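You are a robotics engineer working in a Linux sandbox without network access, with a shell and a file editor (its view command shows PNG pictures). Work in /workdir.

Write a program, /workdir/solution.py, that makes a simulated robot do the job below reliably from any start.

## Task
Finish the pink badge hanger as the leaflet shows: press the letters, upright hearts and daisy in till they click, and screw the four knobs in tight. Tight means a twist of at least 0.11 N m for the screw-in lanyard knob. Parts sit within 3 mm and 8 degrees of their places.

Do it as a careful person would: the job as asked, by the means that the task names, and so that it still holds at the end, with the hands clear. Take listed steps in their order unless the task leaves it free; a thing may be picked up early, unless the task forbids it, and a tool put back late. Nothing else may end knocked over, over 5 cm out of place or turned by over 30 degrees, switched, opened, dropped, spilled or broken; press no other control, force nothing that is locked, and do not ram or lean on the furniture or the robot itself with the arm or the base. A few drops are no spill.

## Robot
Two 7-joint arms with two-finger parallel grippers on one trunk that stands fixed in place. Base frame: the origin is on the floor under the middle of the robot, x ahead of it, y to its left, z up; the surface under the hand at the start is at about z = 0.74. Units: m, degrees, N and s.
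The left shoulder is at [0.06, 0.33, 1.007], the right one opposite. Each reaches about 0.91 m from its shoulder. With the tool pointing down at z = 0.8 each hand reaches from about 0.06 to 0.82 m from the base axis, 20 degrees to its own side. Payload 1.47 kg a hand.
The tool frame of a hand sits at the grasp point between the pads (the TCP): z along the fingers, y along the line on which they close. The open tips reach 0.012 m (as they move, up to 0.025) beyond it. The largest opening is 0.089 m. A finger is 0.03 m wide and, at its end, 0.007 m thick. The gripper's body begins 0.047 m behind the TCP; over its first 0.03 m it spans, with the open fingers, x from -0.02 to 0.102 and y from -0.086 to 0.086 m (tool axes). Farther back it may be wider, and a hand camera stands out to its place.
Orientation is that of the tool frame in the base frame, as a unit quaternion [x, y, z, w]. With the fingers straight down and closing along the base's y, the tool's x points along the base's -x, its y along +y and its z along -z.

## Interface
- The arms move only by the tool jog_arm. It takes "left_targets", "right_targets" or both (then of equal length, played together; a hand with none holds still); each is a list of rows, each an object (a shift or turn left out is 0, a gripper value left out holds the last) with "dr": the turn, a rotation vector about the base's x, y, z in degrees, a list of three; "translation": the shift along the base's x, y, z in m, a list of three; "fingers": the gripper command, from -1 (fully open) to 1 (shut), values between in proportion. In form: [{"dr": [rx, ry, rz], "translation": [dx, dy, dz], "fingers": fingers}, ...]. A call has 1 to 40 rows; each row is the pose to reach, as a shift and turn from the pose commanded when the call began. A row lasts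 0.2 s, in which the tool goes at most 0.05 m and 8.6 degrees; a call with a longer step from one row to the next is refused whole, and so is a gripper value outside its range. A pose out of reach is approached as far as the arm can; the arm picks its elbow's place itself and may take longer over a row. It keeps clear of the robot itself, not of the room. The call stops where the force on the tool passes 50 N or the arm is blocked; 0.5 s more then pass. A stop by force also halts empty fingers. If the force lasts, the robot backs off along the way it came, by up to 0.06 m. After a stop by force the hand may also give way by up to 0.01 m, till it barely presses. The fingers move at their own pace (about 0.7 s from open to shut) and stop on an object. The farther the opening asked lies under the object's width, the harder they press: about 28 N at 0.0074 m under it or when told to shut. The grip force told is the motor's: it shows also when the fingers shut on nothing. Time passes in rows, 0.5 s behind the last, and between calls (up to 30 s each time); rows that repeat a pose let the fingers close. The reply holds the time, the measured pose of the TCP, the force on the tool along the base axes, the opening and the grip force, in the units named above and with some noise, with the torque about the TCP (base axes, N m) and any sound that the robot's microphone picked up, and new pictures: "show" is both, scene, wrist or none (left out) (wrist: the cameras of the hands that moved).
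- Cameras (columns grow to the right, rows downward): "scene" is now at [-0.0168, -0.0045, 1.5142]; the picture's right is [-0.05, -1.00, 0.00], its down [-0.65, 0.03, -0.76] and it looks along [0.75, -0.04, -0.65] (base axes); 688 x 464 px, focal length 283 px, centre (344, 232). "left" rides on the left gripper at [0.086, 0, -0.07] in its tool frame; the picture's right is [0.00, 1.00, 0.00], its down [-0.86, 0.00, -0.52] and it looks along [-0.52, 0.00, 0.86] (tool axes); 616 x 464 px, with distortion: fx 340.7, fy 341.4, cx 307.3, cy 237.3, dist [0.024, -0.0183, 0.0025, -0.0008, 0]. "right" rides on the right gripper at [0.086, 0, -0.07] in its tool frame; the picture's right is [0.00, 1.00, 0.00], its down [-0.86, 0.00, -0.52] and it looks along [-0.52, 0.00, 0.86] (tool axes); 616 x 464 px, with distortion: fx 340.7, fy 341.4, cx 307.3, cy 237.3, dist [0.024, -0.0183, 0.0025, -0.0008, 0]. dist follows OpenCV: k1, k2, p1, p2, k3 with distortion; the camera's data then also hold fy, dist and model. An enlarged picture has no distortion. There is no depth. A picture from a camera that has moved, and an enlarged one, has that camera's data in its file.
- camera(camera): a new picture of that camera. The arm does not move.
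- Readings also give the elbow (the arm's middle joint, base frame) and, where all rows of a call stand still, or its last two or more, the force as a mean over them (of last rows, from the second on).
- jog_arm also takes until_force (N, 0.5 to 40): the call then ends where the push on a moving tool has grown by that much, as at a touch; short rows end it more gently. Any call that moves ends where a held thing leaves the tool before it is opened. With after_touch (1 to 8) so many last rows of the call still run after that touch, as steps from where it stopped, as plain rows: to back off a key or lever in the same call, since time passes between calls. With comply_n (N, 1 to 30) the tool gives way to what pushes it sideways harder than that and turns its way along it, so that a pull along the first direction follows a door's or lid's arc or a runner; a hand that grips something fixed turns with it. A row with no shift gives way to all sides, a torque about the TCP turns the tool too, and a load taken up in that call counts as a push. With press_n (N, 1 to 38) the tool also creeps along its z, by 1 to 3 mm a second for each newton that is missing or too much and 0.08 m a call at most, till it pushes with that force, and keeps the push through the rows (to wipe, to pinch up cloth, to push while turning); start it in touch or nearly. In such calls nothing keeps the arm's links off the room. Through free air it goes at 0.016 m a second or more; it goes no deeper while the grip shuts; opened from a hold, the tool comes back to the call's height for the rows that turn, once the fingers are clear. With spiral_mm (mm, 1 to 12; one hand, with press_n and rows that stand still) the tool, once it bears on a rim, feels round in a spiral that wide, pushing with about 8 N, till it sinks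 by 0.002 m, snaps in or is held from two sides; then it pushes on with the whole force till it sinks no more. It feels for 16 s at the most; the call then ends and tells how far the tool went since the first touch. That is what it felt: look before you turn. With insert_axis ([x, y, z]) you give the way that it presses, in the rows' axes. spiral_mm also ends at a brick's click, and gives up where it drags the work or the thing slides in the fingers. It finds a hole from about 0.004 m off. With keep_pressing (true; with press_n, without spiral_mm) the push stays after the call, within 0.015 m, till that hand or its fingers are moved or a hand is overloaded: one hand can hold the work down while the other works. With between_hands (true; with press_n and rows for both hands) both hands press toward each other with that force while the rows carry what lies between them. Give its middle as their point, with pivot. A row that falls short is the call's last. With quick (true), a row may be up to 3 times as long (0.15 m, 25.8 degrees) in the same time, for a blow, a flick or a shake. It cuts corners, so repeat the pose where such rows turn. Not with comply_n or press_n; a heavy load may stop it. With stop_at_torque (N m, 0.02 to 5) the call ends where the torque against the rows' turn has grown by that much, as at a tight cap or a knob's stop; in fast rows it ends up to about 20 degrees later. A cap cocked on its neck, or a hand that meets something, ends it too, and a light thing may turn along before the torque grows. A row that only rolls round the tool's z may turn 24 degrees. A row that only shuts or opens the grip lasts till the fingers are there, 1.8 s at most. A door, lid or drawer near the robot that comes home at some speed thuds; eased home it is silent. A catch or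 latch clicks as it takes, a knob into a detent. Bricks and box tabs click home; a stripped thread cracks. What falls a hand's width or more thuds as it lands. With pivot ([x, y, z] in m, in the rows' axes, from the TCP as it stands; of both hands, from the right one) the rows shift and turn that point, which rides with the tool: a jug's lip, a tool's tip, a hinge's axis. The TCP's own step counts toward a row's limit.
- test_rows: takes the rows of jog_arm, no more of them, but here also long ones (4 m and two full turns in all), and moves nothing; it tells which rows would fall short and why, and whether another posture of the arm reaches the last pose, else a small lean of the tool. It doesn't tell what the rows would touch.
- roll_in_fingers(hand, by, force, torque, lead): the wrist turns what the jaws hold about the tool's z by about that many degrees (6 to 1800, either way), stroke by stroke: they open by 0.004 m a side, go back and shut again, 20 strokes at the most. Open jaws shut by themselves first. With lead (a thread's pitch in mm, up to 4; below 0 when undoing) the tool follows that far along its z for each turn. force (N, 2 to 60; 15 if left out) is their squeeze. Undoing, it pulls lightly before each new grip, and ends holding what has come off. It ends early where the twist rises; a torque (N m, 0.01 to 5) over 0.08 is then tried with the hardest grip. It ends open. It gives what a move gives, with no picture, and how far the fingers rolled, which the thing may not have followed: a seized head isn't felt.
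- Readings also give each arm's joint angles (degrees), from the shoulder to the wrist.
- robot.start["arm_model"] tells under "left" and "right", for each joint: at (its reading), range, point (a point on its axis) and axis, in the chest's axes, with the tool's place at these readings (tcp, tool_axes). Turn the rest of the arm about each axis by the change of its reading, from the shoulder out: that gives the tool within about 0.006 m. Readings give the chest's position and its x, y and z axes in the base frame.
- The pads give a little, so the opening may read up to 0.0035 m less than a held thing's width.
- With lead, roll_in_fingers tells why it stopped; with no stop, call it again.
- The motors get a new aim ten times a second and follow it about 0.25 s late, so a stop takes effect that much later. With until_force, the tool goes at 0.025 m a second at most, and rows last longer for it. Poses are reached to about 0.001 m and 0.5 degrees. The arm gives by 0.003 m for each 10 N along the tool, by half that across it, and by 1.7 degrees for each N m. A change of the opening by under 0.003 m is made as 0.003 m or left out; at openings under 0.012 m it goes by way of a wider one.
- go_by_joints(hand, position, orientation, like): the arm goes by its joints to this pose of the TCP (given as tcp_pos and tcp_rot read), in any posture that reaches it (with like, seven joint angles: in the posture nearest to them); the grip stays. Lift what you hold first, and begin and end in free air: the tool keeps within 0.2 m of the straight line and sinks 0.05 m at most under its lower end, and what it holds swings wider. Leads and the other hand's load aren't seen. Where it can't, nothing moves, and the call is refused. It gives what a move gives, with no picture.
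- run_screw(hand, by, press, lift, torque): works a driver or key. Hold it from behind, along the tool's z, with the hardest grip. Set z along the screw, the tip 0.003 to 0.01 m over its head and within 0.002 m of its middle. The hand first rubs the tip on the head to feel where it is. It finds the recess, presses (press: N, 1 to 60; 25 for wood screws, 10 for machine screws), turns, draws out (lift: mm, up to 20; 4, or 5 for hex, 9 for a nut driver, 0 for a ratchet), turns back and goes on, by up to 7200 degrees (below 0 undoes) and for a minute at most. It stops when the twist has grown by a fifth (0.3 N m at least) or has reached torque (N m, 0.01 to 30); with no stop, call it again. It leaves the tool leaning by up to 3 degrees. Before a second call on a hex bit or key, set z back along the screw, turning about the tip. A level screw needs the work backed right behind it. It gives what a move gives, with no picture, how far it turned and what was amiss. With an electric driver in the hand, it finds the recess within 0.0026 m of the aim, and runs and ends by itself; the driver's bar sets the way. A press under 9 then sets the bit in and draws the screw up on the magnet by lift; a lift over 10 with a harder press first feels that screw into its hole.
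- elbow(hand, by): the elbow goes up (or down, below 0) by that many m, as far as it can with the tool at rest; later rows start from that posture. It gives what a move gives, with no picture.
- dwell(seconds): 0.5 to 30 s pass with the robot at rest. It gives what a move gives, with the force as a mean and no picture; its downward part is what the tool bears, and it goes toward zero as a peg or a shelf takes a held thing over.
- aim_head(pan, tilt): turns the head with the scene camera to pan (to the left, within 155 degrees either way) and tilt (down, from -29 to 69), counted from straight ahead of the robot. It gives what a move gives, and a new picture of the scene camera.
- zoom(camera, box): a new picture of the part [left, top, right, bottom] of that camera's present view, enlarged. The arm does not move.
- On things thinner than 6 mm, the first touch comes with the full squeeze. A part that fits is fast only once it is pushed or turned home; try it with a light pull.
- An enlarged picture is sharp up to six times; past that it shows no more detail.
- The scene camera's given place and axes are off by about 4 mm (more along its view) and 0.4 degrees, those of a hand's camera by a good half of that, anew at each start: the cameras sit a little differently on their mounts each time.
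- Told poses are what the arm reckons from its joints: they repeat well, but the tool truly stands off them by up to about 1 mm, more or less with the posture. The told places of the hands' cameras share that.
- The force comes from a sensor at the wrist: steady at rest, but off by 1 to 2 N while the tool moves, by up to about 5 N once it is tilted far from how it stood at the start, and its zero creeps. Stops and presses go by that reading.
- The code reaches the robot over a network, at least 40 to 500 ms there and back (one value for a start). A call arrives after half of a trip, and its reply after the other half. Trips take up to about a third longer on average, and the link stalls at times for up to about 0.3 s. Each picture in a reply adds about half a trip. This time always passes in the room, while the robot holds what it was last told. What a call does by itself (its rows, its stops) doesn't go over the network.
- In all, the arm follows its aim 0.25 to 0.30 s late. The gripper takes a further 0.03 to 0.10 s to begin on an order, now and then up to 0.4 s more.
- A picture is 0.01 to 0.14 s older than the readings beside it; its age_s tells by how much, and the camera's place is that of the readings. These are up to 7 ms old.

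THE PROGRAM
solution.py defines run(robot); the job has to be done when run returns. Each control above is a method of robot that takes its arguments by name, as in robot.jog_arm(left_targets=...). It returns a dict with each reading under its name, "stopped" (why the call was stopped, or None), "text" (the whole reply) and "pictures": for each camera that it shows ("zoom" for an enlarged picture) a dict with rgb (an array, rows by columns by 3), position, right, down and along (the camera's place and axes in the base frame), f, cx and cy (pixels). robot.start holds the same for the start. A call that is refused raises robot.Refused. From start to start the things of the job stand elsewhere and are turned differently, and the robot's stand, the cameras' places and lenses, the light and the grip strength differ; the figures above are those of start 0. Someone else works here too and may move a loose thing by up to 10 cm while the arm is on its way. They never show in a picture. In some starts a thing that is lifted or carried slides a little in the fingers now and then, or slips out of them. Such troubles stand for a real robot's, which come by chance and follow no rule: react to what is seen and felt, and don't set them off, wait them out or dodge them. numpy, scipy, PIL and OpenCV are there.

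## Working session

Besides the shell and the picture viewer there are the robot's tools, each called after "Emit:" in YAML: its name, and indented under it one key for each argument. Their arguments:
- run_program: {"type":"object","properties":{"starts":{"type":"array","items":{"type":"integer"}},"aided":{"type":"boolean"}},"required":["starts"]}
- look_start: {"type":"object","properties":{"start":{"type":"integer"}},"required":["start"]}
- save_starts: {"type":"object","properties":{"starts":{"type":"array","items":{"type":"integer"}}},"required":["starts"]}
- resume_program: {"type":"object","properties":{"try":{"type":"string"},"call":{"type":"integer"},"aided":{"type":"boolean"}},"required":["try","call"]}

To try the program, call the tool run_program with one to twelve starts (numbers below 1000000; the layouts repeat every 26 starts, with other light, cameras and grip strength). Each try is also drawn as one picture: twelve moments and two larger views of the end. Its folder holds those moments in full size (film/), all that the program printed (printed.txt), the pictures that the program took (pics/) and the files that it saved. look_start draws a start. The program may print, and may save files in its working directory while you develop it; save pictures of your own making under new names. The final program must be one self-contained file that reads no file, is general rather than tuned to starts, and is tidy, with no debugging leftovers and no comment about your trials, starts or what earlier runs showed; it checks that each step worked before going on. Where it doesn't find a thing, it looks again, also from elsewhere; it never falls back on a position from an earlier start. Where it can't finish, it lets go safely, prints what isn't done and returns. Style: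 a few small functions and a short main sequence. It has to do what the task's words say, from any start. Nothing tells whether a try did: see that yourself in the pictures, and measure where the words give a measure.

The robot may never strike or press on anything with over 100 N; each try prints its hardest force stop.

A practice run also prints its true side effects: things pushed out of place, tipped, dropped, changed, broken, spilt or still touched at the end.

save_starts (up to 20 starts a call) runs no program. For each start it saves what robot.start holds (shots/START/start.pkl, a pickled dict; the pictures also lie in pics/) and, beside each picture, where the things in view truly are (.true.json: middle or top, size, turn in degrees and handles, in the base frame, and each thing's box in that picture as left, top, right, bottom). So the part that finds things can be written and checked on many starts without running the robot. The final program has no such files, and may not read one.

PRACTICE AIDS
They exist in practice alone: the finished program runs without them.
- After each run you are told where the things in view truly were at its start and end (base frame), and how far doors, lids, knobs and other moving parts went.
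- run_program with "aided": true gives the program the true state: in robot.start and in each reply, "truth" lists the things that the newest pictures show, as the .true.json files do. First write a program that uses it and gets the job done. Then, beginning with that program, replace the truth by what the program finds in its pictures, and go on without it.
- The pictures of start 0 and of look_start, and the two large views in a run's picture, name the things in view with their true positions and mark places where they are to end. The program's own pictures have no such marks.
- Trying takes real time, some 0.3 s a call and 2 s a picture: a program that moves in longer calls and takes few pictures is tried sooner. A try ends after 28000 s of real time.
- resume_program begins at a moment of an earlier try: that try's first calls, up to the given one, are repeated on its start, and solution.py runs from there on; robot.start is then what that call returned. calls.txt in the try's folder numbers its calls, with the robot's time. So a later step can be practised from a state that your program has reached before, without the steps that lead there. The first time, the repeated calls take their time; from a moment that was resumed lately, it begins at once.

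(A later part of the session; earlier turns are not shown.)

```bash
cd /workdir && cat src/4_vision.py src/5_arm.py
```

```text
# ---------------------------------------------------------------- pictures

# Weights of log red, green and blue that are higher on a part than on what lies round it.
TINT = {"letter": (-1.6, -0.6, 1.2), "heart": (1.0, -1.3, 0.3), "daisy": (0.6, 0.8, -1.1), "knob": (-0.3, 0.0, 1.6)}


class View:
    """A picture with its camera. The mount is the correction of the camera's told pose."""

    def __init__(self, picture, mount=np.eye(4)):
        self.rgb, self.cache = picture["rgb"], {}
        axes = Rotation.from_matrix(np.c_[picture["right"], picture["down"], picture["along"]]).as_matrix()
        self.told = pose(axes, np.asarray(picture["position"]))
        self.pose = self.told @ mount
        self.f = np.array([picture["f"], picture.get("fy", picture["f"])])
        self.c = np.array([picture["cx"], picture["cy"]]) - 0.5
        self.dist = np.array(picture.get("dist", np.zeros(5)), float)

    @property
    def eye(self):
        return self.pose[:3, 3]

    def project(self, points):
        local = (points - self.eye) @ self.pose[:3, :3]
        n = local[..., :2] / np.maximum(local[..., 2:], 1e-3)
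        if self.dist.any():
            k1, k2, p1, p2 = self.dist[:4]
            r = np.minimum(np.sum(n * n, -1, keepdims=True), 2.0)
            n = n * (1 + k1 * r + k2 * r * r + 2 * (n @ [p2, p1])[..., None]) + r * [p2, p1]
        return n * self.f + self.c

    def on_level(self, pixels, z):
        """Where the pixels' rays meet the level z."""
        n = cv2.undistortPoints(((pixels - self.c) / self.f).reshape(-1, 1, 2), np.eye(3), self.dist)[:, 0]
        ray = np.c_[n, np.ones(len(n))] @ self.pose[:3, :3].T
        return self.eye + ray * ((z - self.eye[2]) / np.minimum(ray[:, 2], -1e-3))[:, None]

    def scale(self, point):
        """Pixels to the metre at that point."""
        return self.f[0] / max((point - self.eye) @ self.pose[:3, 2], 0.02)

    def shows(self, points, border=2):
        uv = self.project(points)
        return np.all((uv > border) & (uv < np.array(self.rgb.shape[1::-1]) - 1 - border), -1)

    def sample(self, pixels, blur):
        """Colours at the pixels (an array of rows, columns, 2), blurred by about that many pixels."""
        level = int(np.clip(np.round(np.log2(max(blur, 0.1))), 0, 3))
        if level not in self.cache:
            image = cv2.GaussianBlur(self.rgb, (0, 0), 0.8) if level == 0 else self.rgb
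            for _ in range(level):
                image = cv2.pyrDown(image)
            self.cache[level] = (cv2.GaussianBlur(image, (0, 0), 0.7) if level else image).astype(np.float32)
        return cv2.remap(self.cache[level], np.float32(pixels / 2 ** level), None, cv2.INTER_LINEAR,
                         borderMode=cv2.BORDER_REPLICATE)


# ---------------------------------------------------------------- fitting shapes to pictures

Fit = namedtuple("Fit", "merit share part")
PITCH, SPAN, TURNS, CLOSE_UP = 1.5 * MM, 23, 48, 0.21


@lru_cache(None)
def templates(kind):
    """The shape's outline from all sides: the cameras' rotations in its frame, and its normals as sparse rows."""
    shape = shape_of(kind)
    sights = np.array([turn(2, azimuth) @ turn(1, polar) for polar in np.linspace(0, np.pi, 16)
                       for azimuth in np.linspace(0, 2 * np.pi / shape.symmetry,
                                                  1 + int(29 * np.sin(polar) / shape.symmetry), endpoint=False)])
    rows = np.zeros((len(sights), 2 * SPAN + 1, 2 * SPAN + 1, 2), np.float32)
    for row, R in zip(rows, sights):
        i, outer = shape.seen_edges(shape.centre - CLOSE_UP * R[:, 2])
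        i = i[outer & shape.is_body[i]]
        local, tangent = (shape.points[i] - shape.centre) @ R, shape.tangent[i] @ R
        normal = tangent[:, 1::-1] * [1, -1]
        normal *= np.sign(np.sum(normal * ((shape.left[i] + shape.right[i]) @ R)[:, :2], 1, keepdims=True))
        cell = np.round(local[:, :2] * CLOSE_UP / (CLOSE_UP + local[:, 2:]) / PITCH).astype(int).clip(-SPAN, SPAN)
        np.add.at(row, tuple(cell.T + SPAN), normal * shape.length[i, None] / MM)
    lengths = norm(rows, axis=-1).sum((1, 2))
    return sights, sparse.csr_matrix(rows.reshape(len(rows), -1)), lengths


def rough_parts(kinds, view, point, count, shifts=12):
    """The best few guesses at a part of these kinds, from matching outlines all round the point."""
    steps = np.arange(-SPAN - shifts - 1, SPAN + shifts + 2) * PITCH
    plane = np.c_[grid(steps, steps), np.zeros(len(steps) ** 2)].reshape(len(steps), len(steps), 3)
    frames = facing(point - view.eye) @ turn(2, np.arange(TURNS) * 2 * np.pi / TURNS)
    sets = [templates(kind) for kind in kinds]
    sights, lengths = np.vstack([s[0] for s in sets]), np.concatenate([s[2] for s in sets])
    matrix = sparse.vstack([s[1] for s in sets]).tocsr()
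    owner = np.repeat(kinds, [len(s[0]) for s in sets])
    score, where = np.zeros((2, TURNS, len(sights)))
    for k, frame in enumerate(frames):
        colour = view.sample(view.project(point + plane @ frame.T), 0.8 * MM * view.scale(point))
        slope = -np.stack(np.gradient(np.log(colour + 10) @ np.float32(TINT[shape_of(kinds[0]).family])), -1)[1:-1, 1:-1]
        slope /= norm(slope, axis=-1, keepdims=True) + np.float32(0.07)
        windows = np.lib.stride_tricks.sliding_window_view(slope, (2 * shifts + 1,) * 2, (0, 1))
        match = matrix @ windows.reshape(matrix.shape[1], -1)
        score[k], where[k] = match.max(1) - 0.3 * lengths, match.argmax(1)
    found = []
    for k, j in zip(*np.unravel_index(np.argsort(-score, axis=None)[:60 * count], score.shape)):
        shape, R = shape_of(str(owner[j])), frames[k] @ sights[j].T
        if all(other is not shape or turn_between(shape, T, R) > 22 * DEG for other, T in found):
            offset = (np.array(divmod(where[k, j], 2 * shifts + 1)) - shifts) * PITCH
            found.append(Part(shape, pose(R, point + frames[k][:, :2] @ offset - R @ shape.centre)))
            if len(found) == count:
                break
    return found


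class Edges:
    """The edges of a shape that show in a view."""

    def __init__(self, shape, T, view):
        i, outer = shape.seen_edges(T[:3, :3].T @ (view.eye - T[:3, 3]))
        inside = view.shows(apply(T, shape.points[i]))
        self.shape, self.view, self.i = shape, view, i[inside]
        self.outer, self.body = outer[inside], shape.is_body[self.i]

    def measure(self, T, reach):
        """Looks across each edge for a step in colour. Sets how far off it is (m) and how clear (0 to 1)."""
        shape, view, i, R = self.shape, self.view, self.i, T[:3, :3]
        self.points = apply(T, shape.points[i])
        across = np.cross(unit(self.points - view.eye), shape.tangent[i] @ R.T)
        self.length = shape.length[i] * norm(across, axis=1) / MM
        outward = np.sign(np.sum(across * ((shape.left[i] + shape.right[i]) @ R.T), 1, keepdims=True))
        self.across = unit(across) * outward
        scale = view.scale(T[:3, 3])
        step = max(reach / 6, 0.5 / scale)
        uv, out = view.project(self.points), view.project(self.points + self.across * step)
        normal, at = out - uv, np.arange(-8, 9)
        line = uv[:, None] + normal[:, None] * at[:, None]
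        aside = 2 * normal[:, None, ::-1] * [1, -1]
        one, other = np.split(view.sample(np.vstack([line + aside, line - aside]), step * scale), 2)
        colour = (one + other) / 2
        level = colour.mean(1, keepdims=True) + 15
        slope = (colour[:, 2:] - colour[:, :-2]) / level
        size = norm(slope, axis=-1)
        wrong_way = (slope @ np.float32(TINT[shape.family]) > 0) & (self.outer & self.body)[:, None]
        clear = np.maximum(size - 0.5 * norm((one - other)[:, 1:-1] / level, axis=-1), 0)
        clear = clear / (clear + 0.1) * np.where(wrong_way, 0.6, 1)
        peak = (size[:, 1:-1] >= size[:, 2:]) & (size[:, 1:-1] >= size[:, :-2])
        merit = peak * clear[:, 1:-1] * np.exp(-0.5 * (at[2:-2] / 4.5) ** 2)
        n, k = np.arange(len(i)), merit.argmax(1) + 1
        a, b, c = size[n, k - 1], size[n, k], size[n, k + 1]
        self.offset = (k - 7 + np.clip(0.5 * (a - c) / np.minimum(a - 2 * b + c, -1e-6), -1, 1)) * step
        self.clear = clear[n, k] * peak[n, k - 1]
        self.noise = 1.3 * step
        return self


def refine(shape, T, views, reaches, stiffness=(0.02, 0.5)):
    """Moves the pose till the shape's edges lie on those in the views, looking so many mm far in each round."""
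    damping, moved = np.diag(np.repeat(1 / np.array(stiffness) ** 2, 3)), np.zeros(6)
    for reach in reaches:
        centre = apply(T, shape.centre[None])[0]
        edges = [e.measure(T, reach * MM) for e in (Edges(shape, T, view) for view in views) if len(e.i) > 8]
        if not edges:
            break
        J = np.vstack([np.c_[e.across, np.cross(e.points - centre, e.across)] for e in edges])
        offset = np.concatenate([e.offset for e in edges])
        noise = np.concatenate([np.full(len(e.i), e.noise) for e in edges])
        trust = np.concatenate([e.clear ** 2 * e.length * np.where(e.outer, 1, 0.6) for e in edges]) / (3 * noise) ** 2
        step = np.zeros(6)
        for width in (4, 2, 1.2, 1):
            weight = trust / (1 + ((offset - J @ step) / (width * noise)) ** 2) ** 2
            step = np.linalg.solve((J.T * weight) @ J + damping, J.T @ (weight * offset) - damping @ moved)
        moved += step
        R = Rotation.from_rotvec(step[3:]).as_matrix() @ T[:3, :3]
        T = pose(R, centre + step[:3] - R @ shape.centre)
    return T


def evidence(shape, T, view, reach=0.6):
    """How well the view bears the pose out: a merit to compare poses by, and the share of the outline matched."""
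    e = Edges(shape, T, view)
    if len(e.i) <= 8:
        return -1000.0, 0.0
    e.measure(T, reach * MM)
    hit = np.minimum(e.clear / 0.6, 1) * np.exp(-0.5 * (e.offset / (1.5 * e.noise)) ** 2)
    rim = e.outer & e.body
    merit = np.sum(e.length * (hit - np.where(rim, 0.45, 0.25)) * np.where(e.body, 1, 2))
    return merit, np.sum((e.length * hit)[rim]) / max(np.sum(e.length[rim]), 25)


def fit(part, views, reaches=(3, 2, 1.3, 0.8, 0.6), stiffness=(0.02, 0.5)):
    """The part fitted to the views. Each is judged with a little play, as they never agree exactly."""
    shape, T = part.shape, refine(part.shape, part.pose, views, reaches, stiffness)
    marks = [evidence(shape, refine(shape, T, [view], (1, 0.6), (MM / 4, DEG / 4)) if views[1:] else T, view) for view in views]
    return Fit(*np.mean(marks, 0), Part(shape, T))


def recognise(guesses, views):
    """The fits that explain the views best, from these rough guesses and their look-alikes, the best first."""
    parts = [Part(shape, refine(shape, T, views, (4, 3, 2, 1.3))) for shape, T in guesses]
    parts.sort(key=lambda part: -sum(evidence(*part, view, 1.3)[0] for view in views))
    return sorted((fit(part, views) for part in parts[:4] + look_alikes(parts[0], views[0])), key=lambda f: -f.merit)


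def look_alikes(part, view):
    """Poses with nearly the same outline: tilted the other way, turned over or turned half round."""
    shape, R, centre = part.shape, part.pose[:3, :3], middle(part)
    turns = [np.eye(3), turn(0, np.pi)] + ([turn(1, np.pi), turn(2, np.pi)] if shape.rings else [])
    sight = unit(centre - view.eye)
    mirrored = (np.eye(3) - 2 * np.outer(sight, sight)) @ R @ np.diag([1, 1, -1])
    return [Part(shape, pose(S @ M, centre - S @ M @ shape.centre)) for S in (R, mirrored) for M in turns][1:]


def see_again(view, part, plausible=lambda part: True):
    """The part's fit in a new view: where it was, unless it fits clearly better a little way off."""
    near = fit(part, [view], (3, 2, 1.3, 0.8, 0.6, 0.6), (1.5 * MM, 4 * DEG))
    if near.share < 0.7:
        guesses = [Part(part.shape, refine(*part, [view], (7, 5)))] + rough_parts([part.shape.kind], view, middle(part), 10)
        near = next((f for f in recognise(guesses, [view]) if f.merit > near.merit + 10 and plausible(f.part)), near)
    return near._replace(part=aligned(near.part, part.pose))


# ---------------------------------------------------------------- the arms and the room

SIDE = {"left": 1.0, "right": -1.0}
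LIMITS = np.array([[-175, -116, -175, -3, -175, -95, -175], [175, 118, 175, 181, 175, 178, 175]]) * DEG
UPPER_ARM, FOREARM, HAND = np.array([[52.5, 0, 293], [-77.5, 0, 342.5], [-76, 0, 246.8]]) * MM
CAMERA, CAMERA_AXIS = np.array([0.086, 0, -0.07]), unit(np.array([-0.52, 0, 0.86]))
FULL_OPENING, PAD_WIDTH, PAD_LENGTH, GAP = 88.8 * MM, 30 * MM, 39 * MM, 3 * MM


def shoulder(hand):
    return np.array([0.06, 0.33 * SIDE[hand], 1.007])


def forward(hand, q):
    """The tool's pose, the elbow and the wrist for joint angles."""
    q = np.moveaxis(q * [-SIDE[hand], 1, -SIDE[hand], 1, -SIDE[hand], 1, -SIDE[hand]], -1, 0)
    upper = turn(2, q[0]) @ turn(1, q[1]) @ turn(2, q[2])
    fore = upper @ turn(1, q[3])
    last = fore @ turn(2, q[4]) @ turn(1, q[5])
    elbow = shoulder(hand) + upper @ UPPER_ARM
    wrist = elbow + fore @ FOREARM
    return pose(last @ turn(2, q[6] + np.pi), wrist + last @ HAND), elbow, wrist


def postures(hand, T, room, step=6, reserve=1):
    """Joint angles for tool poses, by steps of the last joint, and how awkward each is (infinite if it won't do).

    The reserve keeps farther from all limits, so that a planned pose can still be corrected.
    """
    s, q7 = -SIDE[hand], np.tile(np.arange(-164, 165, step), 2) * DEG
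    last = T[..., None, :3, :3] @ turn(2, -s * q7 - np.pi)
    wrist = T[..., None, :3, 3] - last @ HAND
    reach, a, b = wrist - shoulder(hand), norm(UPPER_ARM), norm(FOREARM)
    q4 = np.arccos(np.clip((np.sum(reach ** 2, -1) - a * a - b * b) / (2 * a * b), -1, 1))
    q4 += np.arctan2(*UPPER_ARM[::2]) - np.arctan2(*FOREARM[::2])
    x4, _, z4 = np.moveaxis(FOREARM + UPPER_ARM @ turn(1, q4), -1, 0)
    x6, y6, z6 = np.moveaxis(np.einsum("...ji,...j->...i", last, reach), -1, 0)
    cosine = z4 / np.hypot(x6, z6)
    q6 = np.repeat([1, -1], len(q7) // 2) * np.arccos(np.clip(cosine, -1, 1)) - np.arctan2(x6, z6)
    q5 = np.arctan2(0, x4) - np.arctan2(y6, x6 * np.cos(q6) + z6 * np.sin(q6))
    upper = last @ turn(1, -q6) @ turn(2, -q5) @ turn(1, -q4)
    lean = np.where(upper[..., 0, 2] - upper[..., 2, 0] < 0, -1, 1)
    q1 = np.arctan2(lean * upper[..., 1, 2], lean * upper[..., 0, 2])
    q3 = np.arctan2(lean * upper[..., 2, 1], -lean * upper[..., 2, 0])
    q2 = lean * np.arccos(np.clip(upper[..., 2, 2], -1, 1))
    q = (np.stack([s * q1, q2, s * q3, q4, s * q5, q6, q7 + 0 * q1], -1) + np.pi) % (2 * np.pi) - np.pi
    elbow = shoulder(hand) + upper @ UPPER_ARM
    spare = np.minimum(q - LIMITS[0], LIMITS[1] - q).min(-1)
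    stretch, leeway = norm(reach, axis=-1), room.leeway(hand, elbow, wrist)
    cost = 3 * (1.3 - elbow[..., 2]) + 0.3 * q[..., 4] ** 2 + 3 * np.maximum(0.45 - spare, 0)
    cost += 2 * np.clip(0.35 - q[..., 5], 0, 0.7) + 40 * np.maximum(stretch - 0.61, 0)
    good = (spare > (6 + 6 * reserve) * DEG) & (stretch < 0.646 - 0.005 * reserve) & (leeway > 0.02 * reserve - 0.012)
    return q, np.where(good & (abs(cosine) < 1), cost, np.inf)


def reach_cost(hand, T, room):
    """How awkward it is to be at these tool poses and to rise from them."""
    return postures(hand, np.array([T, shifted(T, 0.11 * UP)]), room)[1].min(-1).mean(0)


def finger_tip(width):
    """How far the fingers reach beyond the TCP at an opening."""
    return np.sqrt((56.4 * MM) ** 2 - ((width - 17 * MM) / 2) ** 2) - 31 * MM


def gripper_model():
    """Points on the gripper as rows of (x, y, z, y's share of the opening, z's share of the tip, room to keep)."""
    pad = np.vstack([grid(np.linspace(-15, 15, 5), [0, 10], [0]), grid([-15, 15], [0, 10], [-7, -15, -26, -39])])
    finger = np.vstack([grid([-8, 8], [16], [-9, -22]), grid([-13, 13], [20], [-36, -48])])
    linkage = grid([-15, 15], [52], [-38, -60])
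    body = np.vstack([grid([-25, 25], [0, 18, 36, 50], [-47]), grid([-38, 38], [0, 25, 50], [-75, -150]),
                      grid([-58], [0, 25], [-82, -120]), [(55, 13, -62), (75, 13, -62), (100, 13, -65), (111, 13, -78),
                                                          (111, 13, -98)], grid([-45, 45], [45], [-200, -290])])
    half = np.vstack([np.c_[points * MM, np.tile(rest, (len(points), 1))] for points, rest in (
        (pad, (0.5, 1, 0)), (finger, (0.5, 1, 2 * MM)), (linkage, (0.44, 0, 4 * MM)), (body, (0, 0, 7 * MM)))])
    return np.vstack([half, half * [1, -1, 1, -1, 1, 1]])


GRIPPER = gripper_model()


def gripper_points(T, width):
    """The gripper at these poses, as it holds that width or opens by the gap, lowered by the room to keep."""
    width = np.asarray(width)[..., None]
    points = np.stack(np.broadcast_arrays(GRIPPER[:, 0], GRIPPER[:, 1] + GRIPPER[:, 3] * width,
                                          GRIPPER[:, 2] + GRIPPER[:, 4] * finger_tip(width)), -1)
    return apply(T, points) - GRIPPER[:, 5:] * UP


class Room:
    """The heights of the table, the board and the parts, all grown sideways by a margin."""
    CORNER, SIZE, MARGIN = np.array([0.0, -1.0]), (1100, 1900), np.array([-1.5, 1.5])

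    def __init__(self, board, parts):
        self.board, self.wall, self.deck = board, board[1, 3] + WALL * MM, board[2, 3] + DECK * MM
        self.map = np.full(self.SIZE, board[2, 3] + TABLE * MM, np.float32)
        foot, right, left, height, lean = LEAFLET
        blocks = [(x0, x1, *sorted((y0 * s, y1 * s)), top) for x0, x1, y0, y1, top in BLOCKS for s in (1, -1)]
        blocks += [(foot - 7 + h * lean - min(h / 4, 20), 600, right - 10, left + 10, TABLE + h + 5) for h in range(0, height, 5)]
        blocks += [(-600, 600, LEFT_END + 20, 1200, 140), (-600, 600, -1200, WALL + 40, 2000)]
        for x0, x1, y0, y1, top in blocks:
            corners = grid([x0, x1] + self.MARGIN, [y0, y1] + self.MARGIN, [0])[[0, 1, 3, 2]] * MM
            cv2.fillConvexPoly(self.map, self.cells(apply(board, corners))[:, ::-1].copy(), board[2, 3] + top * MM)
        for part in parts:
            points = apply(part.pose, part.shape.surface)
            for (row, column), z in zip(self.cells(points).tolist(), points[:, 2]):
                patch = self.map[max(row - 3, 0):row + 4, max(column - 3, 0):column + 4]
                np.maximum(patch, z, out=patch)

    def cells(self, points):
        return ((points[..., :2] - self.CORNER) / MM + 0.5).astype(np.int32)

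    def above(self, points):
        """How high the points are over what lies under them."""
        return points[..., 2] - self.map.ravel()[np.ravel_multi_index(np.moveaxis(self.cells(points), -1, 0), self.SIZE, "clip")]

    def clearance(self, T, width):
        """The height to spare under the gripper at these poses."""
        return self.above(gripper_points(T, width)).min(-1)

    def leeway(self, hand, elbow, wrist):
        """By how much elbow and wrist keep off the wall, the table, the trunk and the other arm's side."""
        return np.min([elbow[..., 1] - self.wall - 0.155, elbow[..., 1] * SIDE[hand] - 0.12, elbow[..., 2] - 1.0,
                       wrist[..., 1] - self.wall - 0.12, wrist[..., 1] * SIDE[hand] + 0.19, wrist[..., 0] - 0.2,
                       self.above(wrist) - 0.1], 0)
```

```bash
cd /workdir && cat src/6_plan.py src/7_rig.py
```

```text
# ---------------------------------------------------------------- planning grips and stops on the way

Stop = namedtuple("Stop", "role pose")  # role: "place" on the plaque, or "table" for taking the part anew
REGRIP_COST, MOST_DROP = 6.0, 12 * MM


class Grips:
    """Ways to pinch a shape across its outline or by its faces: tool poses in its frame, by orientation and by offset."""
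    PITCHES = np.arange(-180, 180, 10) * DEG
    OFFSETS = grid([-10, -5, 0, 5, 10], [0], [-3, -1.5, 0, 1.5, 3, 5, 8, 11]) * MM

    def __init__(self, shape):
        if shape.rings:
            rim, levels = shape.points[shape.is_body & (shape.points[:, 2] == 0)], np.linspace(0, THICKNESS, 7)
            rim = np.vstack([rim, np.c_[shape.rings[0], 0 * shape.rings[0][:, 0]]])
        else:
            (radius, low), (_, high) = np.array(KNOB_PROFILE[5:7]) * MM
            rim, levels = grid([-2.5 * MM, 0, 2.5 * MM], [-radius, radius], [0]), np.linspace(low, high, 7)
        patch = np.linspace(-3, 3, 3) * MM
        ends = grid(patch, [0], [shape.points[:, 2].min(), shape.points[:, 2].max()])
        ways = [self.across(ends @ frame, patch, frame) for frame in turn(0, np.array([90, -90]) * DEG)]
        angles = np.arange(0, 360 / shape.symmetry, 7.5 if shape.family == "letter" else 11.25) * DEG
        ways += [self.across(rim @ frame, levels, frame) for frame in turn(2, angles)]
        self.pose, self.width, self.cost, self.lever = (np.concatenate(column) for column in zip(*ways))
        useful = np.isfinite(self.cost).any(1)
        for name, column in vars(self).items():
            setattr(self, name, column[useful])

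    def across(self, rim, levels, frame):
        """The grips that close along the frame's y: their poses, widths, weakness and lever on the pegs."""
        low, high = rim[:, 1].min(), rim[:, 1].max()
        sides = [rim[abs(rim[:, 1] - y) < 0.3 * MM, 0] for y in (low, high)]
        centre = np.array([np.mean([(x.min(), x.max()) for x in sides]), (low + high) / 2, levels.mean()])
        R = turn(1, self.PITCHES + np.pi)
        tips = centre + self.OFFSETS @ R.transpose(0, 2, 1)
        holds, starts, ends = [], [], []
        for x in sides:
            touch = (grid(x, [0], levels) - tips[:, :, None]) @ R[:, None]
            depth = np.minimum(PAD_WIDTH / 2 - abs(touch[..., 0]), -touch[..., 2]).reshape(tips.shape[:2] + (len(x), -1))
            holds.append(np.clip(depth.max(2) / (4 * MM), 0, 1).mean(-1))
            starts.append(np.where(depth.max(3) > MM, x, 1).min(-1))
            ends.append(np.where(depth.max(3) > MM, x, -1).max(-1))
        hold, start, end = np.min(holds, 0), np.max(starts, 0), np.min(ends, 0)
        skew = np.maximum(start - end, 0) / (high - low)
        breadth = np.max(np.subtract(ends, starts), 0).clip(0)
        cost = 1.5 / np.maximum(hold, 0.01) + 15 * skew + 1.5 / (1 + breadth / (5 * MM)) + 40 * abs(self.OFFSETS[:, 0])
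        poses = pose(frame) @ pose(R[:, None], tips - R[:, None, :, 2] * finger_tip(high - low))
        return (np.float32(poses), np.full(hold.shape, high - low), np.where((hold > 0.2) & (skew < 0.16), cost, np.inf),
                abs(start + end) / 2)


grips_of = lru_cache(None)(Grips)


@lru_cache(None)
def laying_poses(shape):
    """Poses for letting go of the shape on the level z = 0: steady ones, and those from which it tips face up."""
    centre = shape.corner + np.argwhere(shape.solid).mean(0) * shape.CELL
    hull = ConvexHull(shape.points - centre)
    corners, found = hull.points[hull.vertices], []
    nudges = np.vstack([turn(2, np.arange(16) * np.pi / 8) @ turn(1, lean * DEG) @ UP for lean in (7, 14, 21)])
    steady = [-np.array(down) for *down, level in hull.equations[np.argsort(-hull.equations[:, 3])]
              if (corners @ facing(-np.array(down)) @ -nudges.T).max(0).min() > -level * (1 if shape.rings else 0.99)]
    tipping = turn(2, np.arange(8 if shape.rings else 0) * np.pi / 4) @ turn(1, 45 * DEG) @ UP
    for up in steady + list(tipping):
        useful = up[2] > 0.7 or abs(up[2]) < 0.2
        if useful and all(np.max(shape.twins[:, :3, :3] @ up @ T[2, :3]) < 0.97 for T in found):
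            found.append(pose(facing(up).T, -np.min(corners @ up) * UP - centre @ facing(up)))
    return found


def free_spot(room):
    """The freest spot on the table that both arms reach well."""
    spots = grid([0.35, 0.32, 0.38], [0, 0.04, -0.04, 0.08, -0.08, 0.12, -0.12], [room.board[2, 3] + TABLE * MM])
    around = grid(np.arange(-70, 71, 5), np.arange(-70, 71, 5), [1]) * MM
    return spots[np.sum((room.above(spots[:, None] + around) < 0) / np.sum(around ** 2, 1), 1).argmin()]


def pose_costs(room, grips, T, drop):
    """The cost of each grip with each hand on a part at pose T, and the height that the gripper has to spare."""
    cost, spare = np.full((2,) + grips.cost.shape, np.inf, np.float32), np.full(grips.cost.shape, -np.inf)
    slope, sideways = -grips.pose[:, 0, :3, 2] @ T[2, :3], abs(grips.pose[:, 0, :3, 1] @ T[2, :3])
    downward = (slope > np.cos(72 * DEG)) & (sideways < np.sin(48 * DEG))
    row, column = np.nonzero(np.isfinite(grips.cost) & downward[:, None])
    for k in np.array_split(np.arange(len(row)), len(row) // 800 + 1):
        spare[row[k], column[k]] = room.clearance(T @ grips.pose[row[k], column[k]], grips.width[row[k], column[k]])
    i = np.flatnonzero(spare.max(1) > -drop)
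    tight = np.where(spare[i] > -drop, 0.4 * np.maximum(2.5 - spare[i] / MM, 0), np.inf)
    tools = T @ grips.pose[i, (tight + grips.cost[i]).argmin(1)]
    for h, hand in enumerate(SIDE):
        cost[h, i] = (reach_cost(hand, tools, room) + 4 * (1 - slope[i]) + 3 * sideways[i] ** 2)[:, None] + tight
    return cost, spare


class Access:
    """What it costs, by hand and grip, to bring a part to a stop and to take it from there."""

    def __init__(self, room, shape, grips, stop):
        self.stop, self.twins = stop, shape.twins
        drop = MOST_DROP if stop.role == "table" else 0.8 * MM
        costs, spare = map(np.array, zip(*(pose_costs(room, grips, stop.pose @ twin, drop) for twin in self.twins)))
        self.bring, self.twin = costs.min(0), costs.argmin(0)
        self.take = np.where(spare[:, None] > -0.8 * MM, costs, np.inf).min(0) + grips.cost
        if stop.role == "place":
            self.bring += 0.2 * grips.lever / MM + 4 * (1 + grips.pose[..., 2, 2])

    def best(self, take, onward=0):
        """The least cost of getting here and onward, with the (hand, orientation, offset) and the stop that it is for."""
        total = take + self.bring + onward
        choice = np.unravel_index(total.argmin(), total.shape)
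        return total[choice], choice, Stop(self.stop.role, self.stop.pose @ self.twins[self.twin[choice]])


def table_options(room, shape, grips, take, place):
    """The best way to each stop on the table. Where no grip leads on to the place, the more upright is the better."""
    spot, last = free_spot(room), Access(room, shape, grips_of(shape), place)
    for T in laying_poses(shape) if np.isfinite(last.bring).any() else []:
        for yaw in np.arange(0, 360, 90 if shape.rings else 45) * DEG:
            stop = Stop("table", pose(turn(2, yaw), spot) @ T)
            way = Access(room, shape, grips_of(shape), stop)
            onward = REGRIP_COST + min(last.best(way.take)[0], 30 - 15 * T[2, 2])
            yield (way if grips is grips_of(shape) else Access(room, shape, grips, stop)).best(take, onward)


def best_stop(room, shape, grips, take, place, detour):
    """The (hand, orientation, offset) among the grips, and the stop for it, that lead to the place most easily."""
    options = [] if detour else [Access(room, shape, grips, place).best(take)]
    if np.isfinite(take).any() and (detour or options[0][0] > take.min() + REGRIP_COST + 6):
        options += table_options(room, shape, grips, take, place)
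    cost, choice, stop = min(options, key=lambda option: option[0], default=(np.inf, None, place))
    note("  best stop", stop.role, cost, stop.pose[:3, 3], stop.pose[2, 2])  # dev
    if not np.isfinite(cost):
        raise NoGrip(f"no grip will do for the {shape.kind}")
    return choice, stop


def plan_move(room, part, place, detour, whim):
    """The hand, its pose and opening on the part, and the stop to take it to. With a whim, other grips get a chance."""
    grips = grips_of(part.shape)
    source = Access(room, part.shape, grips, Stop("source", part.pose))
    take = source.take + RANDOM.uniform(0, whim, source.take.shape[:2] + (1,))
    choice, stop = best_stop(room, part.shape, grips, take, place, detour)
    grip = source.twins[source.twin[choice]] @ grips.pose[choice[1:]]
    stop = Stop(stop.role, stop.pose @ grips.pose[choice[1:]] @ inv(grip))
    return list(SIDE)[choice[0]], grip, grips.width[choice[1:]], stop


def plan_onward(room, hand, held, width, place, detour):
    """The best stop for a part as it now sits in the hand."""
    grip = SimpleNamespace(pose=inv(held.pose)[None, None], width=np.full((1, 1), width), cost=np.zeros((1, 1)), lever=0)
    take = np.where(np.array(list(SIDE)) == hand, 0, np.inf)[:, None, None]
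    return best_stop(room, held.shape, grip, take, place, detour)[1]


# ---------------------------------------------------------------- the robot

class Rig:
    """The robot, with its latest readings, its cameras' corrections and the room that it has to keep clear of."""

    def __init__(self, robot):
        self.robot, self.state, self.heard = robot, robot.start, ""
        self.mount = dict.fromkeys(("scene", *SIDE), np.eye(4))
        self.lens = {camera: View(picture) for camera, picture in robot.start["pictures"].items()}
        self.seat = {hand: inv(self.tool(hand)) @ self.lens[hand].told for hand in SIDE}
        self.load = dict.fromkeys(SIDE, NOTHING)
        self.parked, self.room = set(), None

    def call(self, control, **arguments):
        """Runs a control and tells why it was stopped, if it was."""
        try:
            self.state = getattr(self.robot, control)(**arguments)
        except self.robot.Refused as reason:
            note("refused", control, str(reason)[:200], np.array(arguments.get("like", 0)), self.joints(arguments.get("hand", "left")) / DEG)  # dev
            raise Trouble(f"{control} was refused: {reason}")
        self.heard += str(self.state.get("heard", ""))
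        trace(self, control, arguments)  # dev
        return self.state["stopped"]

    def clicks(self):
        return self.heard.count("snap")

    def tool(self, hand):
        return pose(Rotation.from_quat(self.state[hand + "_tcp_rot"]).as_matrix(), self.state[hand + "_tcp_pos"])

    def joints(self, hand):
        return np.array(self.state[hand + "_joint angles"]) * DEG

    def width(self, hand):
        return self.state[hand + "_gripper_width"]

    def fingers(self, hand):
        """Points round each of the two fingers."""
        half, tip = self.width(hand) / 2, finger_tip(self.width(hand))
        return [apply(self.tool(hand), grid([-0.016, 0.016], [s * half, s * (half + 0.018)], [tip, -0.035])) for s in (1, -1)]

    def jog(self, hand, rows, **options):
        return self.call("jog_arm", **{hand + "_targets": rows}, **options)

    def open(self, hand, width):
        if abs(width - self.width(hand)) > MM:
            self.jog(hand, [{"fingers": float(np.clip(1 - 2 * width / FULL_OPENING, -1, 1))}])

    def line(self, hand, T, step=20 * MM, **options):
        """Goes straight to a pose near by."""
        now = self.tool(hand)
        shift, spin = T[:3, 3] - now[:3, 3], rotvec(T[:3, :3] @ now[:3, :3].T) / DEG
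        count = int(np.clip(max(norm(shift) / step, norm(spin) / 5) + 1, 1, 40))
        return self.jog(hand, [{"translation": (shift * k / count).tolist(), "dr": (spin * k / count).tolist()}
                               for k in range(1, count + 1)], **options)

    def shift(self, hand, by, step=20 * MM, **options):
        return self.line(hand, shifted(self.tool(hand), by), step, **options)

    def press(self, hand, force):
        """Pushes along the fingers, giving way sideways. The push stays till it is eased off by a smaller one."""
        return self.jog(hand, [{}] * 12, press_n=force, comply_n=2)

    def headroom(self, hand, T):
        """How high the gripper and its load are, at these poses, over anything that may lie or stand there."""
        points = np.concatenate([gripper_points(T, self.width(hand)), apply(T, self.load[hand])], -2)
        return np.minimum(self.room.above(points), points[..., 2] - self.room.deck).min(-1)

    def clear_posture(self, hand, above, T):
        """The best joint angles for going down to T from above it that can be reached through free air, if any."""
        now = self.joints(hand)
        (q, _), (high, low) = postures(hand, np.array([above, T]), self.room, 1, 0)
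        cost = high + np.minimum(low, 10) + 0.4 * norm(q - now, axis=1)
        for goal in q[np.argsort(cost)[:np.isfinite(cost).sum():4][:15]]:
            tools, elbow, wrist = forward(hand, np.linspace(now, goal, 40)[3:])
            if self.headroom(hand, tools).min() > 0 and self.room.leeway(hand, elbow, wrist).min() > -0.02:
                return goal
        return None

    def go(self, hand, q, splits=3):
        """Goes to these joint angles, in halves if the whole way is refused."""
        T = forward(hand, q)[0]
        try:
            return self.call("go_by_joints", hand=hand, position=T[:3, 3].tolist(), like=(q / DEG).tolist(),
                             orientation=Rotation.from_matrix(T[:3, :3]).as_quat().tolist())
        except Trouble:
            if not splits:
                raise
            return self.go(hand, (self.joints(hand) + q) / 2, splits - 1) or self.go(hand, q, splits - 1)

    def swing(self, hand, T):
        """Rises over all parts, goes across by the joints, and comes down gently to the pose."""
        for height in (0.015, 0.04, 0.07, 0.11, 0.16):
            lack = np.clip(height - self.headroom(hand, np.array([self.tool(hand), T])), 0, 0.25)
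            stopped = lack[0] > 5 * MM and self.shift(hand, lack[0] * UP)
            q = self.clear_posture(hand, shifted(T, lack[1] * UP), T)
            if stopped or q is not None:
                stopped = (stopped or self.go(hand, q) or self.call("dwell", seconds=0.5)
                           or lack[1] and self.line(hand, T, 5 * MM, until_force=5))
                if stopped:
                    raise Trouble(f"the {hand} arm was stopped: {stopped}")
                return
        raise Trouble(f"the {hand} arm has no free way")

    def travel(self, hand, T):
        """Goes to a pose once the other arm is out of the way."""
        self.park(*(set(SIDE) - {hand}))
        self.parked.discard(hand)
        self.swing(hand, T)

    def park(self, *hands):
        for hand in set(hands) - self.parked:
            y = 0.43 if hand == "left" else self.room.wall + 0.25
            self.swing(hand, pose(turn(2, SIDE[hand] * np.pi / 2) @ turn(0, np.pi), [0.33, y, 1.0]))
            self.parked.add(hand)

    def aims(self, hand, point, distance, direction):
        """Tool poses for looking at a point about that way, each with its cost and the hand."""
        angles = grid(np.arange(0, 360, 30), [0, 15, 31, 45], np.arange(0, 360, 45)) * DEG
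        angles = angles[(angles[:, 1] > 0) | (angles[:, 2] == 0)]
        R = turn(2, angles[:, 0]) @ turn(0, np.pi) @ turn(2, angles[:, 2]) @ turn(1, angles[:, 1]) @ turn(2, -angles[:, 2])
        tools = pose(R, point - R @ (CAMERA + distance * CAMERA_AXIS))
        q, cost = postures(hand, tools, self.room)
        cost = (cost + 0.25 * norm(q - self.joints(hand), axis=-1)).min(1) + 12 * (1 - R @ CAMERA_AXIS @ unit(direction))
        good = np.isfinite(cost) & (self.room.clearance(tools, FULL_OPENING) > 35 * MM) & (self.headroom(hand, tools) > 0)
        return [(c + (hand in self.parked), hand, tool) for c, tool in zip(cost[good], tools[good])]

    def look_at(self, hands, point, distance, direction=-UP):
        """Brings the handiest of these hands' cameras over a point."""
        aims = sorted((aim for hand in hands for aim in self.aims(hand, point, distance, direction)), key=lambda aim: aim[0])
        for _, hand, tool in aims[:12:3]:
            with suppress(Trouble):
                self.travel(hand, tool)
                self.open(hand, FULL_OPENING)
                return hand
        raise Trouble("no hand's camera gets there")

    def view(self, camera, points=None):
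        """A new picture, enlarged to the points if any are given."""
        if points is None:
            return View(self.robot.camera(camera=camera)["pictures"][camera], self.mount[camera])
        return View(self.robot.zoom(camera=camera, box=self.frame(camera, points))["pictures"]["zoom"], self.mount[camera])

    def frame(self, camera, points):
        lens = self.lens[camera]
        lens.pose = (self.tool(camera) @ self.seat[camera] if camera in SIDE else lens.told) @ self.mount[camera]
        uv, size = lens.project(points), np.array(lens.rgb.shape[1::-1])
        half = np.clip(np.max(np.ptp(uv, axis=0) / size), 1 / 6, 0.99) * size / 2
        centre = np.clip((uv.min(0) + uv.max(0)) / 2, half, size - half)
        return np.r_[centre - half, centre + half].astype(int).tolist()


def ball(point, radius):
    return point + radius * unit(grid(*[[-1.0, 0, 1]] * 3))
```

```bash
cd /workdir && cat src/8_board.py src/9_survey.py src/9a_job.py
```

```text
# ---------------------------------------------------------------- the plaque's holes

def plaque_holes():
    return np.vstack([peg_centres(kind) + np.array([x, y, 0]) * MM for kind, x, y in PLACES])


def dark_dots(view, low, high, step=0.5 * MM):
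    """The pixels of the round holes that show on a level rectangle, given by two corners."""
    x, y = (np.arange(a, b, step) for a, b in zip(low[:2], high[:2]))
    plane = grid(x, y, [low[2]]).reshape(len(x), len(y), 3)
    red = view.sample(view.project(plane), 0.5 * step * view.scale((low + high) / 2))[..., 0]
    ground = cv2.morphologyEx(red, cv2.MORPH_CLOSE, np.ones((int(11 * MM / step) | 1,) * 2, np.uint8))
    dark = (1 - red / np.maximum(ground, 1)) * (ground > 50)
    found = []
    for column, row, across, down, _ in cv2.connectedComponentsWithStats(np.uint8(dark > 0.3))[2][1:]:
        if min(row, column) > 2 and 2.5 * MM < min(across, down) * step and max(across, down) * step < 10.5 * MM:
            window = np.s_[row - 2:row + down + 2, column - 2:column + across + 2]
            points, weight = plane[window].reshape(-1, 3), np.clip(dark[window] / dark[window].max() - 0.35, 0, 0.3).ravel()
            narrow, wide = np.sqrt(np.linalg.eigvalsh(np.cov(points[:, :2].T, aweights=weight)))
            if max(0.78 * wide, 1.05 * MM) < narrow < 2.1 * MM:
                found.append(np.average(points, 0, weight))
    found = np.reshape(found, (-1, 3))
    return view.project(found[view.shows(found, 6)])


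def match_holes(view, holes, within):
    """Which of these holes (all on one level) show, and at which pixels, if they are that far off at the most."""
    pixels = dark_dots(view, holes.min(0) - [0.02, 0.02, 0], holes.max(0) + [0.02, 0.02, 0])
    if len(pixels) == 0:
        return np.zeros(0, int), pixels
    offsets = view.on_level(pixels, holes[0, 2]) - holes[:, None]
    offsets = offsets[np.arange(len(holes)), (nearest := norm(offsets, axis=-1).argmin(1))]
    near = np.flatnonzero(norm(offsets, axis=1) < within)
    if len(near) > 2:
        near = near[norm(offsets[near] - np.median(offsets[near], 0), axis=1) < 3 * MM]
    return near, pixels[nearest[near]]


def find_board(view):
    """The board's rough pose from the pattern of the plaque's holes, if enough of it shows."""
    pixels = dark_dots(view, np.array([0.3, -0.65, PLAQUE_HEIGHT]), np.array([0.85, 0.55, PLAQUE_HEIGHT]), MM)
    best = (10, None)
    if len(pixels) > best[0]:
        dots = view.on_level(pixels, PLAQUE_HEIGHT)
        for R in turn(2, np.arange(-12, 13, 2) * DEG):
            offsets = (dots[:, None] - plaque_holes() @ R.T).reshape(-1, 3)
            misfit = norm(offsets[:, None] - offsets, axis=-1) / (5 * MM)
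            votes = np.maximum(1 - misfit ** 2, 0).sum(1)
            if votes.max() > best[0]:
                best = (votes.max(), pose(R, offsets[misfit[votes.argmax()] < 1].mean(0)))
    return best[1]


def nudge(x):
    return pose(Rotation.from_rotvec(x[3:]).as_matrix(), x[:3])


def calibrate(views, board, leeway):
    """The camera's mount and the board's pose that fit the plaque's holes best."""
    holes = plaque_holes()
    matches = [match_holes(view, apply(board, holes), 12 * MM) for view in views]

    def misfit(x):
        T, errors = board @ nudge(np.r_[x[6:9], 0, 0, x[9]]), []
        for view, (shown, pixels) in zip(views, matches):
            view.pose = view.told @ nudge(x[:6])
            errors.append((view.project(apply(T, holes[shown])) - pixels).ravel())
        return np.concatenate(errors + [x[:3] / (6 * MM), x[3:6] / 0.008, x[6:] / leeway])

    x = least_squares(misfit, np.zeros(10), x_scale=MM, loss="soft_l1", f_scale=0.3).x
    return nudge(x[:6]), board @ nudge(np.r_[x[6:9], 0, 0, x[9]])


def sight_holes(view, holes, target):
    """Where the target pose is, going by those holes round it that show."""
    holes = holes[norm(holes - target[:3, 3], axis=1) < 0.16]
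    shown, pixels = match_holes(view, holes, 6 * MM)
    local = apply(inv(target), holes[shown])
    noise = (0.3 + norm(local, axis=1, keepdims=True) / 0.15)

    def misfit(x):
        errors = (view.project(apply(target @ nudge(x), local)) - pixels) / noise
        return np.r_[errors.ravel(), x / [2 * MM, 2 * MM, MM, 0.003, 0.003, 0.005]]

    note("  holes shown", len(shown), keep("holes", view))  # dev
    return target @ nudge(least_squares(misfit, np.zeros(6), x_scale=MM, loss="soft_l1").x)


# ---------------------------------------------------------------- finding the parts

def standing_out(colour, free):
    """For each family of parts, how far each spot of a picture (2 mm to the pixel) stands out in its way."""
    colour = np.log(colour + 10)
    red, green, blue = np.moveaxis(colour, -1, 0)
    drab = free & (green - red >= np.percentile((green - red)[free], 60))
    r, g, b = np.moveaxis(colour - np.median(colour[drab], 0), -1, 0) * free
    hue = abs(r - g) + abs(g - b)

    def over_ground(tint, size):
        return tint - (cv2.medianBlur(np.uint8(np.clip(tint * 50 + 128, 0, 255)), size) - 128.0) / 50

    return {"letter": np.minimum(over_ground(-np.maximum(r, g), 55), 0.9) - 1.2 * np.maximum(r - b - 0.1, 0),
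            "heart": over_ground(r - np.maximum(g, b), 31), "daisy": over_ground(np.minimum(r, g) - b, 31),
            "knob": 1.5 * np.minimum(over_ground(np.minimum(g, b), 31), np.minimum(g, b) + 0.15) - np.maximum(hue - 0.15, 0)}


def spots_in(view, board, covered):
    """The (strength, family, point) of what may be loose parts, leaving out the leaflet and the covered things."""
    corner = np.array([-330, WALL + 30, -10]) * MM
    x, y = np.arange(0, 670, 2), np.arange(0, LEFT_END - WALL - 45, 2)
    plane = apply(board, corner + grid(x, y, [0]) * MM).reshape(len(x), len(y), 3)
    foot, right, left, _, lean = LEAFLET
    leaflet = apply(board, np.array([(foot + h * lean, y, TABLE + h) for h in (0, 130) for y in (right, left)]) * MM)
    free, eye = np.uint8(view.shows(plane)), apply(inv(board), view.eye[None])[0] - corner
    for thing in [leaflet] + covered:
        rays = apply(inv(board), thing) - corner - eye
        shadow = eye - rays * eye[2] / np.minimum(rays[:, 2:], -0.01)
        cv2.fillConvexPoly(free, cv2.convexHull(np.int32(shadow[:, 1::-1] / (2 * MM))), 0)
    free = cv2.erode(free, np.ones((5, 5), np.uint8)) > 0
    if not free.any():
        return []
    spots = []
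    for family, score in standing_out(view.sample(view.project(plane), MM * view.scale(board[:3, 3])), free).items():
        score = cv2.GaussianBlur(np.float32(np.maximum(score, 0) * free), (0, 0), 5 if family == "letter" else 3)
        peaks = (score == ndimage.maximum_filter(score, 19 if family == "letter" else 15)) & (score > 0.15)
        spots += [(strength, family, point) for strength, point in zip(score[peaks], plane[peaks])]
    return spots


# ---------------------------------------------------------------- the workplace

class Bench:
    """What is known of the board and of the parts, loose or fixed."""

    def __init__(self, rig):
        self.rig, self.loose, self.fixed = rig, [], []
        self.board = self.locate_board()
        self.furnish()
        self.calibrate_cameras()

    def furnish(self, without=None):
        self.rig.room = Room(self.board, [part for part in self.loose + self.fixed if part is not without])
        return self.rig.room

    def board_views(self):
        rig = self.rig
        yield from (rig.lens[hand] for hand in ("right", "left"))
        for y in (0, -0.25, 0.25):
            yield rig.view("scene", grid([0.35, 0.8], [y - 0.3, y + 0.3], [PLAQUE_HEIGHT]))
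        for hand, by in (("right", -0.1), ("left", -0.2), ("right", 0.1)):
            rig.shift(hand, np.array([0, by, 0]))
            yield rig.view(hand)

    def locate_board(self):
        for view in self.board_views():
            board = find_board(view)
            if board is not None:
                return board
        raise Trouble("the plaque isn't to be seen")

    def plaque_views(self, hand):
        """Pictures from several sides in which enough of the plaque's holes show."""
        point = apply(self.board, np.array([[0.01, 0.1 * (hand == "left"), 0]]))[0]
        for x, y in ((0.5, 0), (0, -0.6), (-0.3, 0), (0.4, -0.4), (0, 0), (0.3, 0.3)):
            with suppress(Trouble):
                view = self.rig.view(self.rig.look_at([hand], point, 0.28, np.array([x, y * SIDE[hand], -1])))
                if len(match_holes(view, apply(self.board, plaque_holes()), 12 * MM)[0]) >= 6:
                    yield view

    def calibrate_cameras(self):
        """Looks at the plaque from three sides with each hand, then with the head."""
        rig, boards = self.rig, []
        for hand in ("right", "left"):
            views = list(islice(self.plaque_views(hand), 3))
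            if len(views) < 2:
                raise Trouble("too few of the plaque's holes show")
            rig.mount[hand], board = calibrate(views, self.board, 0.02)
            note("calibrated", hand, rig.mount[hand][:3, 3] / MM, board[:3, 3] / MM)  # dev
            boards.append(board)
        self.board = pose(Rotation.from_matrix(np.array(boards)[:, :3, :3]).mean().as_matrix(), np.mean(boards, 0)[:3, 3])
        self.furnish()
        rig.park(*SIDE)
        rig.mount["scene"] = calibrate([rig.view("scene", apply(self.board, 1.2 * plaque_holes()))], self.board, 1e-4)[0]

    def places(self):
        return [Part(shape_of(kind), self.board @ pose(p=np.array([x, y, 0]) * MM)) for kind, x, y in PLACES]

    def missing(self, family, parts=None):
        """The kinds of that family that aren't among the parts, or else among all that are known."""
        kinds = [kind for kind, _, _ in PLACES if shape_of(kind).family == family]
        for part in self.loose + self.fixed if parts is None else parts:
            if part.shape.kind in kinds:
                kinds.remove(part.shape.kind)
        return kinds

    def forget(self, part):
        """Strikes out what was known of the part, and of any other that was thought to lie there."""
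        self.loose = [other for other in self.loose if norm(middle(part) - middle(other)) > 12 * MM
                      and not (other.shape is part.shape and part.shape.family == "letter")]

    def record(self, part, fixed=False):
        self.forget(part)
        (self.fixed if fixed else self.loose).append(part)
        self.furnish()

    def grounded(self, part):
        """The part raised or lowered a little, so that it neither sinks into what it lies on nor floats over it."""
        heights = Room(self.board, []).above(outline(part)[:, None] + grid([-4.5, 4.5], [-4.5, 4.5], [0.7]) * MM)
        error = np.clip(0, heights.min(), heights.max(1).min())
        return Part(part.shape, shifted(part.pose, -error * UP)) if abs(error) < 4.5 * MM else part

    def spots(self, view, *hands):
        covered = [finger for hand in hands for finger in self.rig.fingers(hand)]
        return spots_in(view, self.board, covered + [outline(part) for part in self.fixed])

    def identify(self, hand, kinds, point):
        """Looks at the point from above and from the sides, till it is clear what lies there and how."""
        rig, views, fits, direction = self.rig, [], [], -UP
        for turned in (0, 2.4, 0):
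            with suppress(Trouble):
                rig.look_at([hand], point, CLOSE_UP, direction)
            views.append(rig.view(hand, ball(point, 0.048)))
            fits = recognise([f.part for f in fits[:4]] + rough_parts(kinds, views[-1], point, 10), views)
            best = fits[0]
            rival = max([f.merit for f in fits if differs(f.part, best.part, 5 * MM, 12 * DEG)] + [0])
            note("  found", best.part.shape.kind, "merit", best.merit, "rival", rival, "share", best.share, middle(best.part) / MM, "tilt", np.arccos(best.part.pose[2, 2]) / DEG, keep("close", views[-1], parts=[best.part]))  # dev
            if best.share < 0.3 or (views[1:] and best.merit > rival + 8):
                break
            point = middle(best.part) if best.share > 0.6 else point
            side = np.arctan(np.tan(np.arctan2(*best.part.pose[1::-1, 2]))) + turned + RANDOM.normal(0, 0.3)
            direction = np.array([0.7 * np.cos(side), 0.7 * np.sin(side), -1])
        new = all(norm(middle(best.part) - middle(other)) > 12 * MM for other in self.fixed)
        return self.grounded(best.part) if best.share > 0.45 and best.merit > 0 and new else None

    def inspect(self, family, point):
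        """Looks closely for a part of that family at or near the point, and notes it."""
        kinds = self.missing(family, self.fixed) if family == "letter" else [family]
        hand = self.rig.look_at(SIDE, point, CLOSE_UP)
        view = self.rig.view(hand)
        spots = [(norm(spot - point) / 0.12 - strength, spot) for strength, sort, spot in self.spots(view, hand)
                 if sort == family and self.is_new(family, spot, 0.02)]
        note("inspect", family, hand, point, keep("wide", view), np.sort([s for s, p in spots])[:3])  # dev
        for rank, spot in sorted(spots + [(0.05, point)], key=lambda spot: spot[0])[:3]:
            part = self.identify(hand, kinds, spot) if rank < 0.7 else None
            if part:
                self.record(part)
                return part
        return None

    def is_new(self, family, point, distance):
        return all(norm(point - middle(part)) > (distance if part.shape.family == family else 0.012) for part in self.loose)

    def survey(self):
        """Finds the loose parts with the head's camera, and takes a close look at those that are new."""
        rig, spots = self.rig, []
        rig.park(*SIDE)
        for side in (-1, 1):
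            view = rig.view("scene", apply(self.board, grid([-0.3, 0.3], [-0.03 * side, 0.54 * side], [-0.02])))
            spots += [spot for spot in self.spots(view, *SIDE) if (spot[2][1] - self.board[1, 3]) * side > -0.01]
            keep("head", view)  # dev
        self.follow_up(spots, 4)
        note("surveyed", [part.shape.kind for part in self.loose])  # dev

    def follow_up(self, spots, rounds):
        """Inspects the strongest spots, from left to right, till nothing is missing or little hope is left."""
        spots = sorted(spots, key=lambda spot: -spot[0])
        for _ in range(rounds):
            spots = [spot for spot in spots if self.is_new(*spot[1:], 0.036)]
            batch = [spot for family in TINT for spot in [s for s in spots if s[1] == family][:len(self.missing(family))]]
            spots = [spot for spot in spots if not any(spot is other for other in batch)]
            for _, family, point in sorted(batch, key=lambda spot: -spot[2][1]):
                if self.missing(family) and self.is_new(family, point, 0.03):
                    with suppress(Trouble):
                        self.inspect(family, point)

    def sweep(self, point):
        """Searches round a point with a hand's camera."""
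        hand = self.rig.look_at(SIDE, point, 0.3)
        self.follow_up(self.spots(self.rig.view(hand), hand), 1)

    def find(self, place):
        """The nearest loose part for a place, if any is to be found. If none is known, head and hands look for one."""
        points = apply(self.board, grid([-0.15, 0.13], [0, 0.22, -0.22, 0.44, -0.44], [-0.02]))
        searches = [self.survey] + [partial(self.sweep, point) for point in points]
        while not any(part.shape is place.shape for part in self.loose):
            if not searches:
                return None
            with suppress(Trouble):
                searches.pop(0)()
        return min((part for part in self.loose if part.shape is place.shape), key=lambda part: gap(part, place))


def gap(part, other):
    return KDTree(outline(part)).query(outline(other))[0].min()
```

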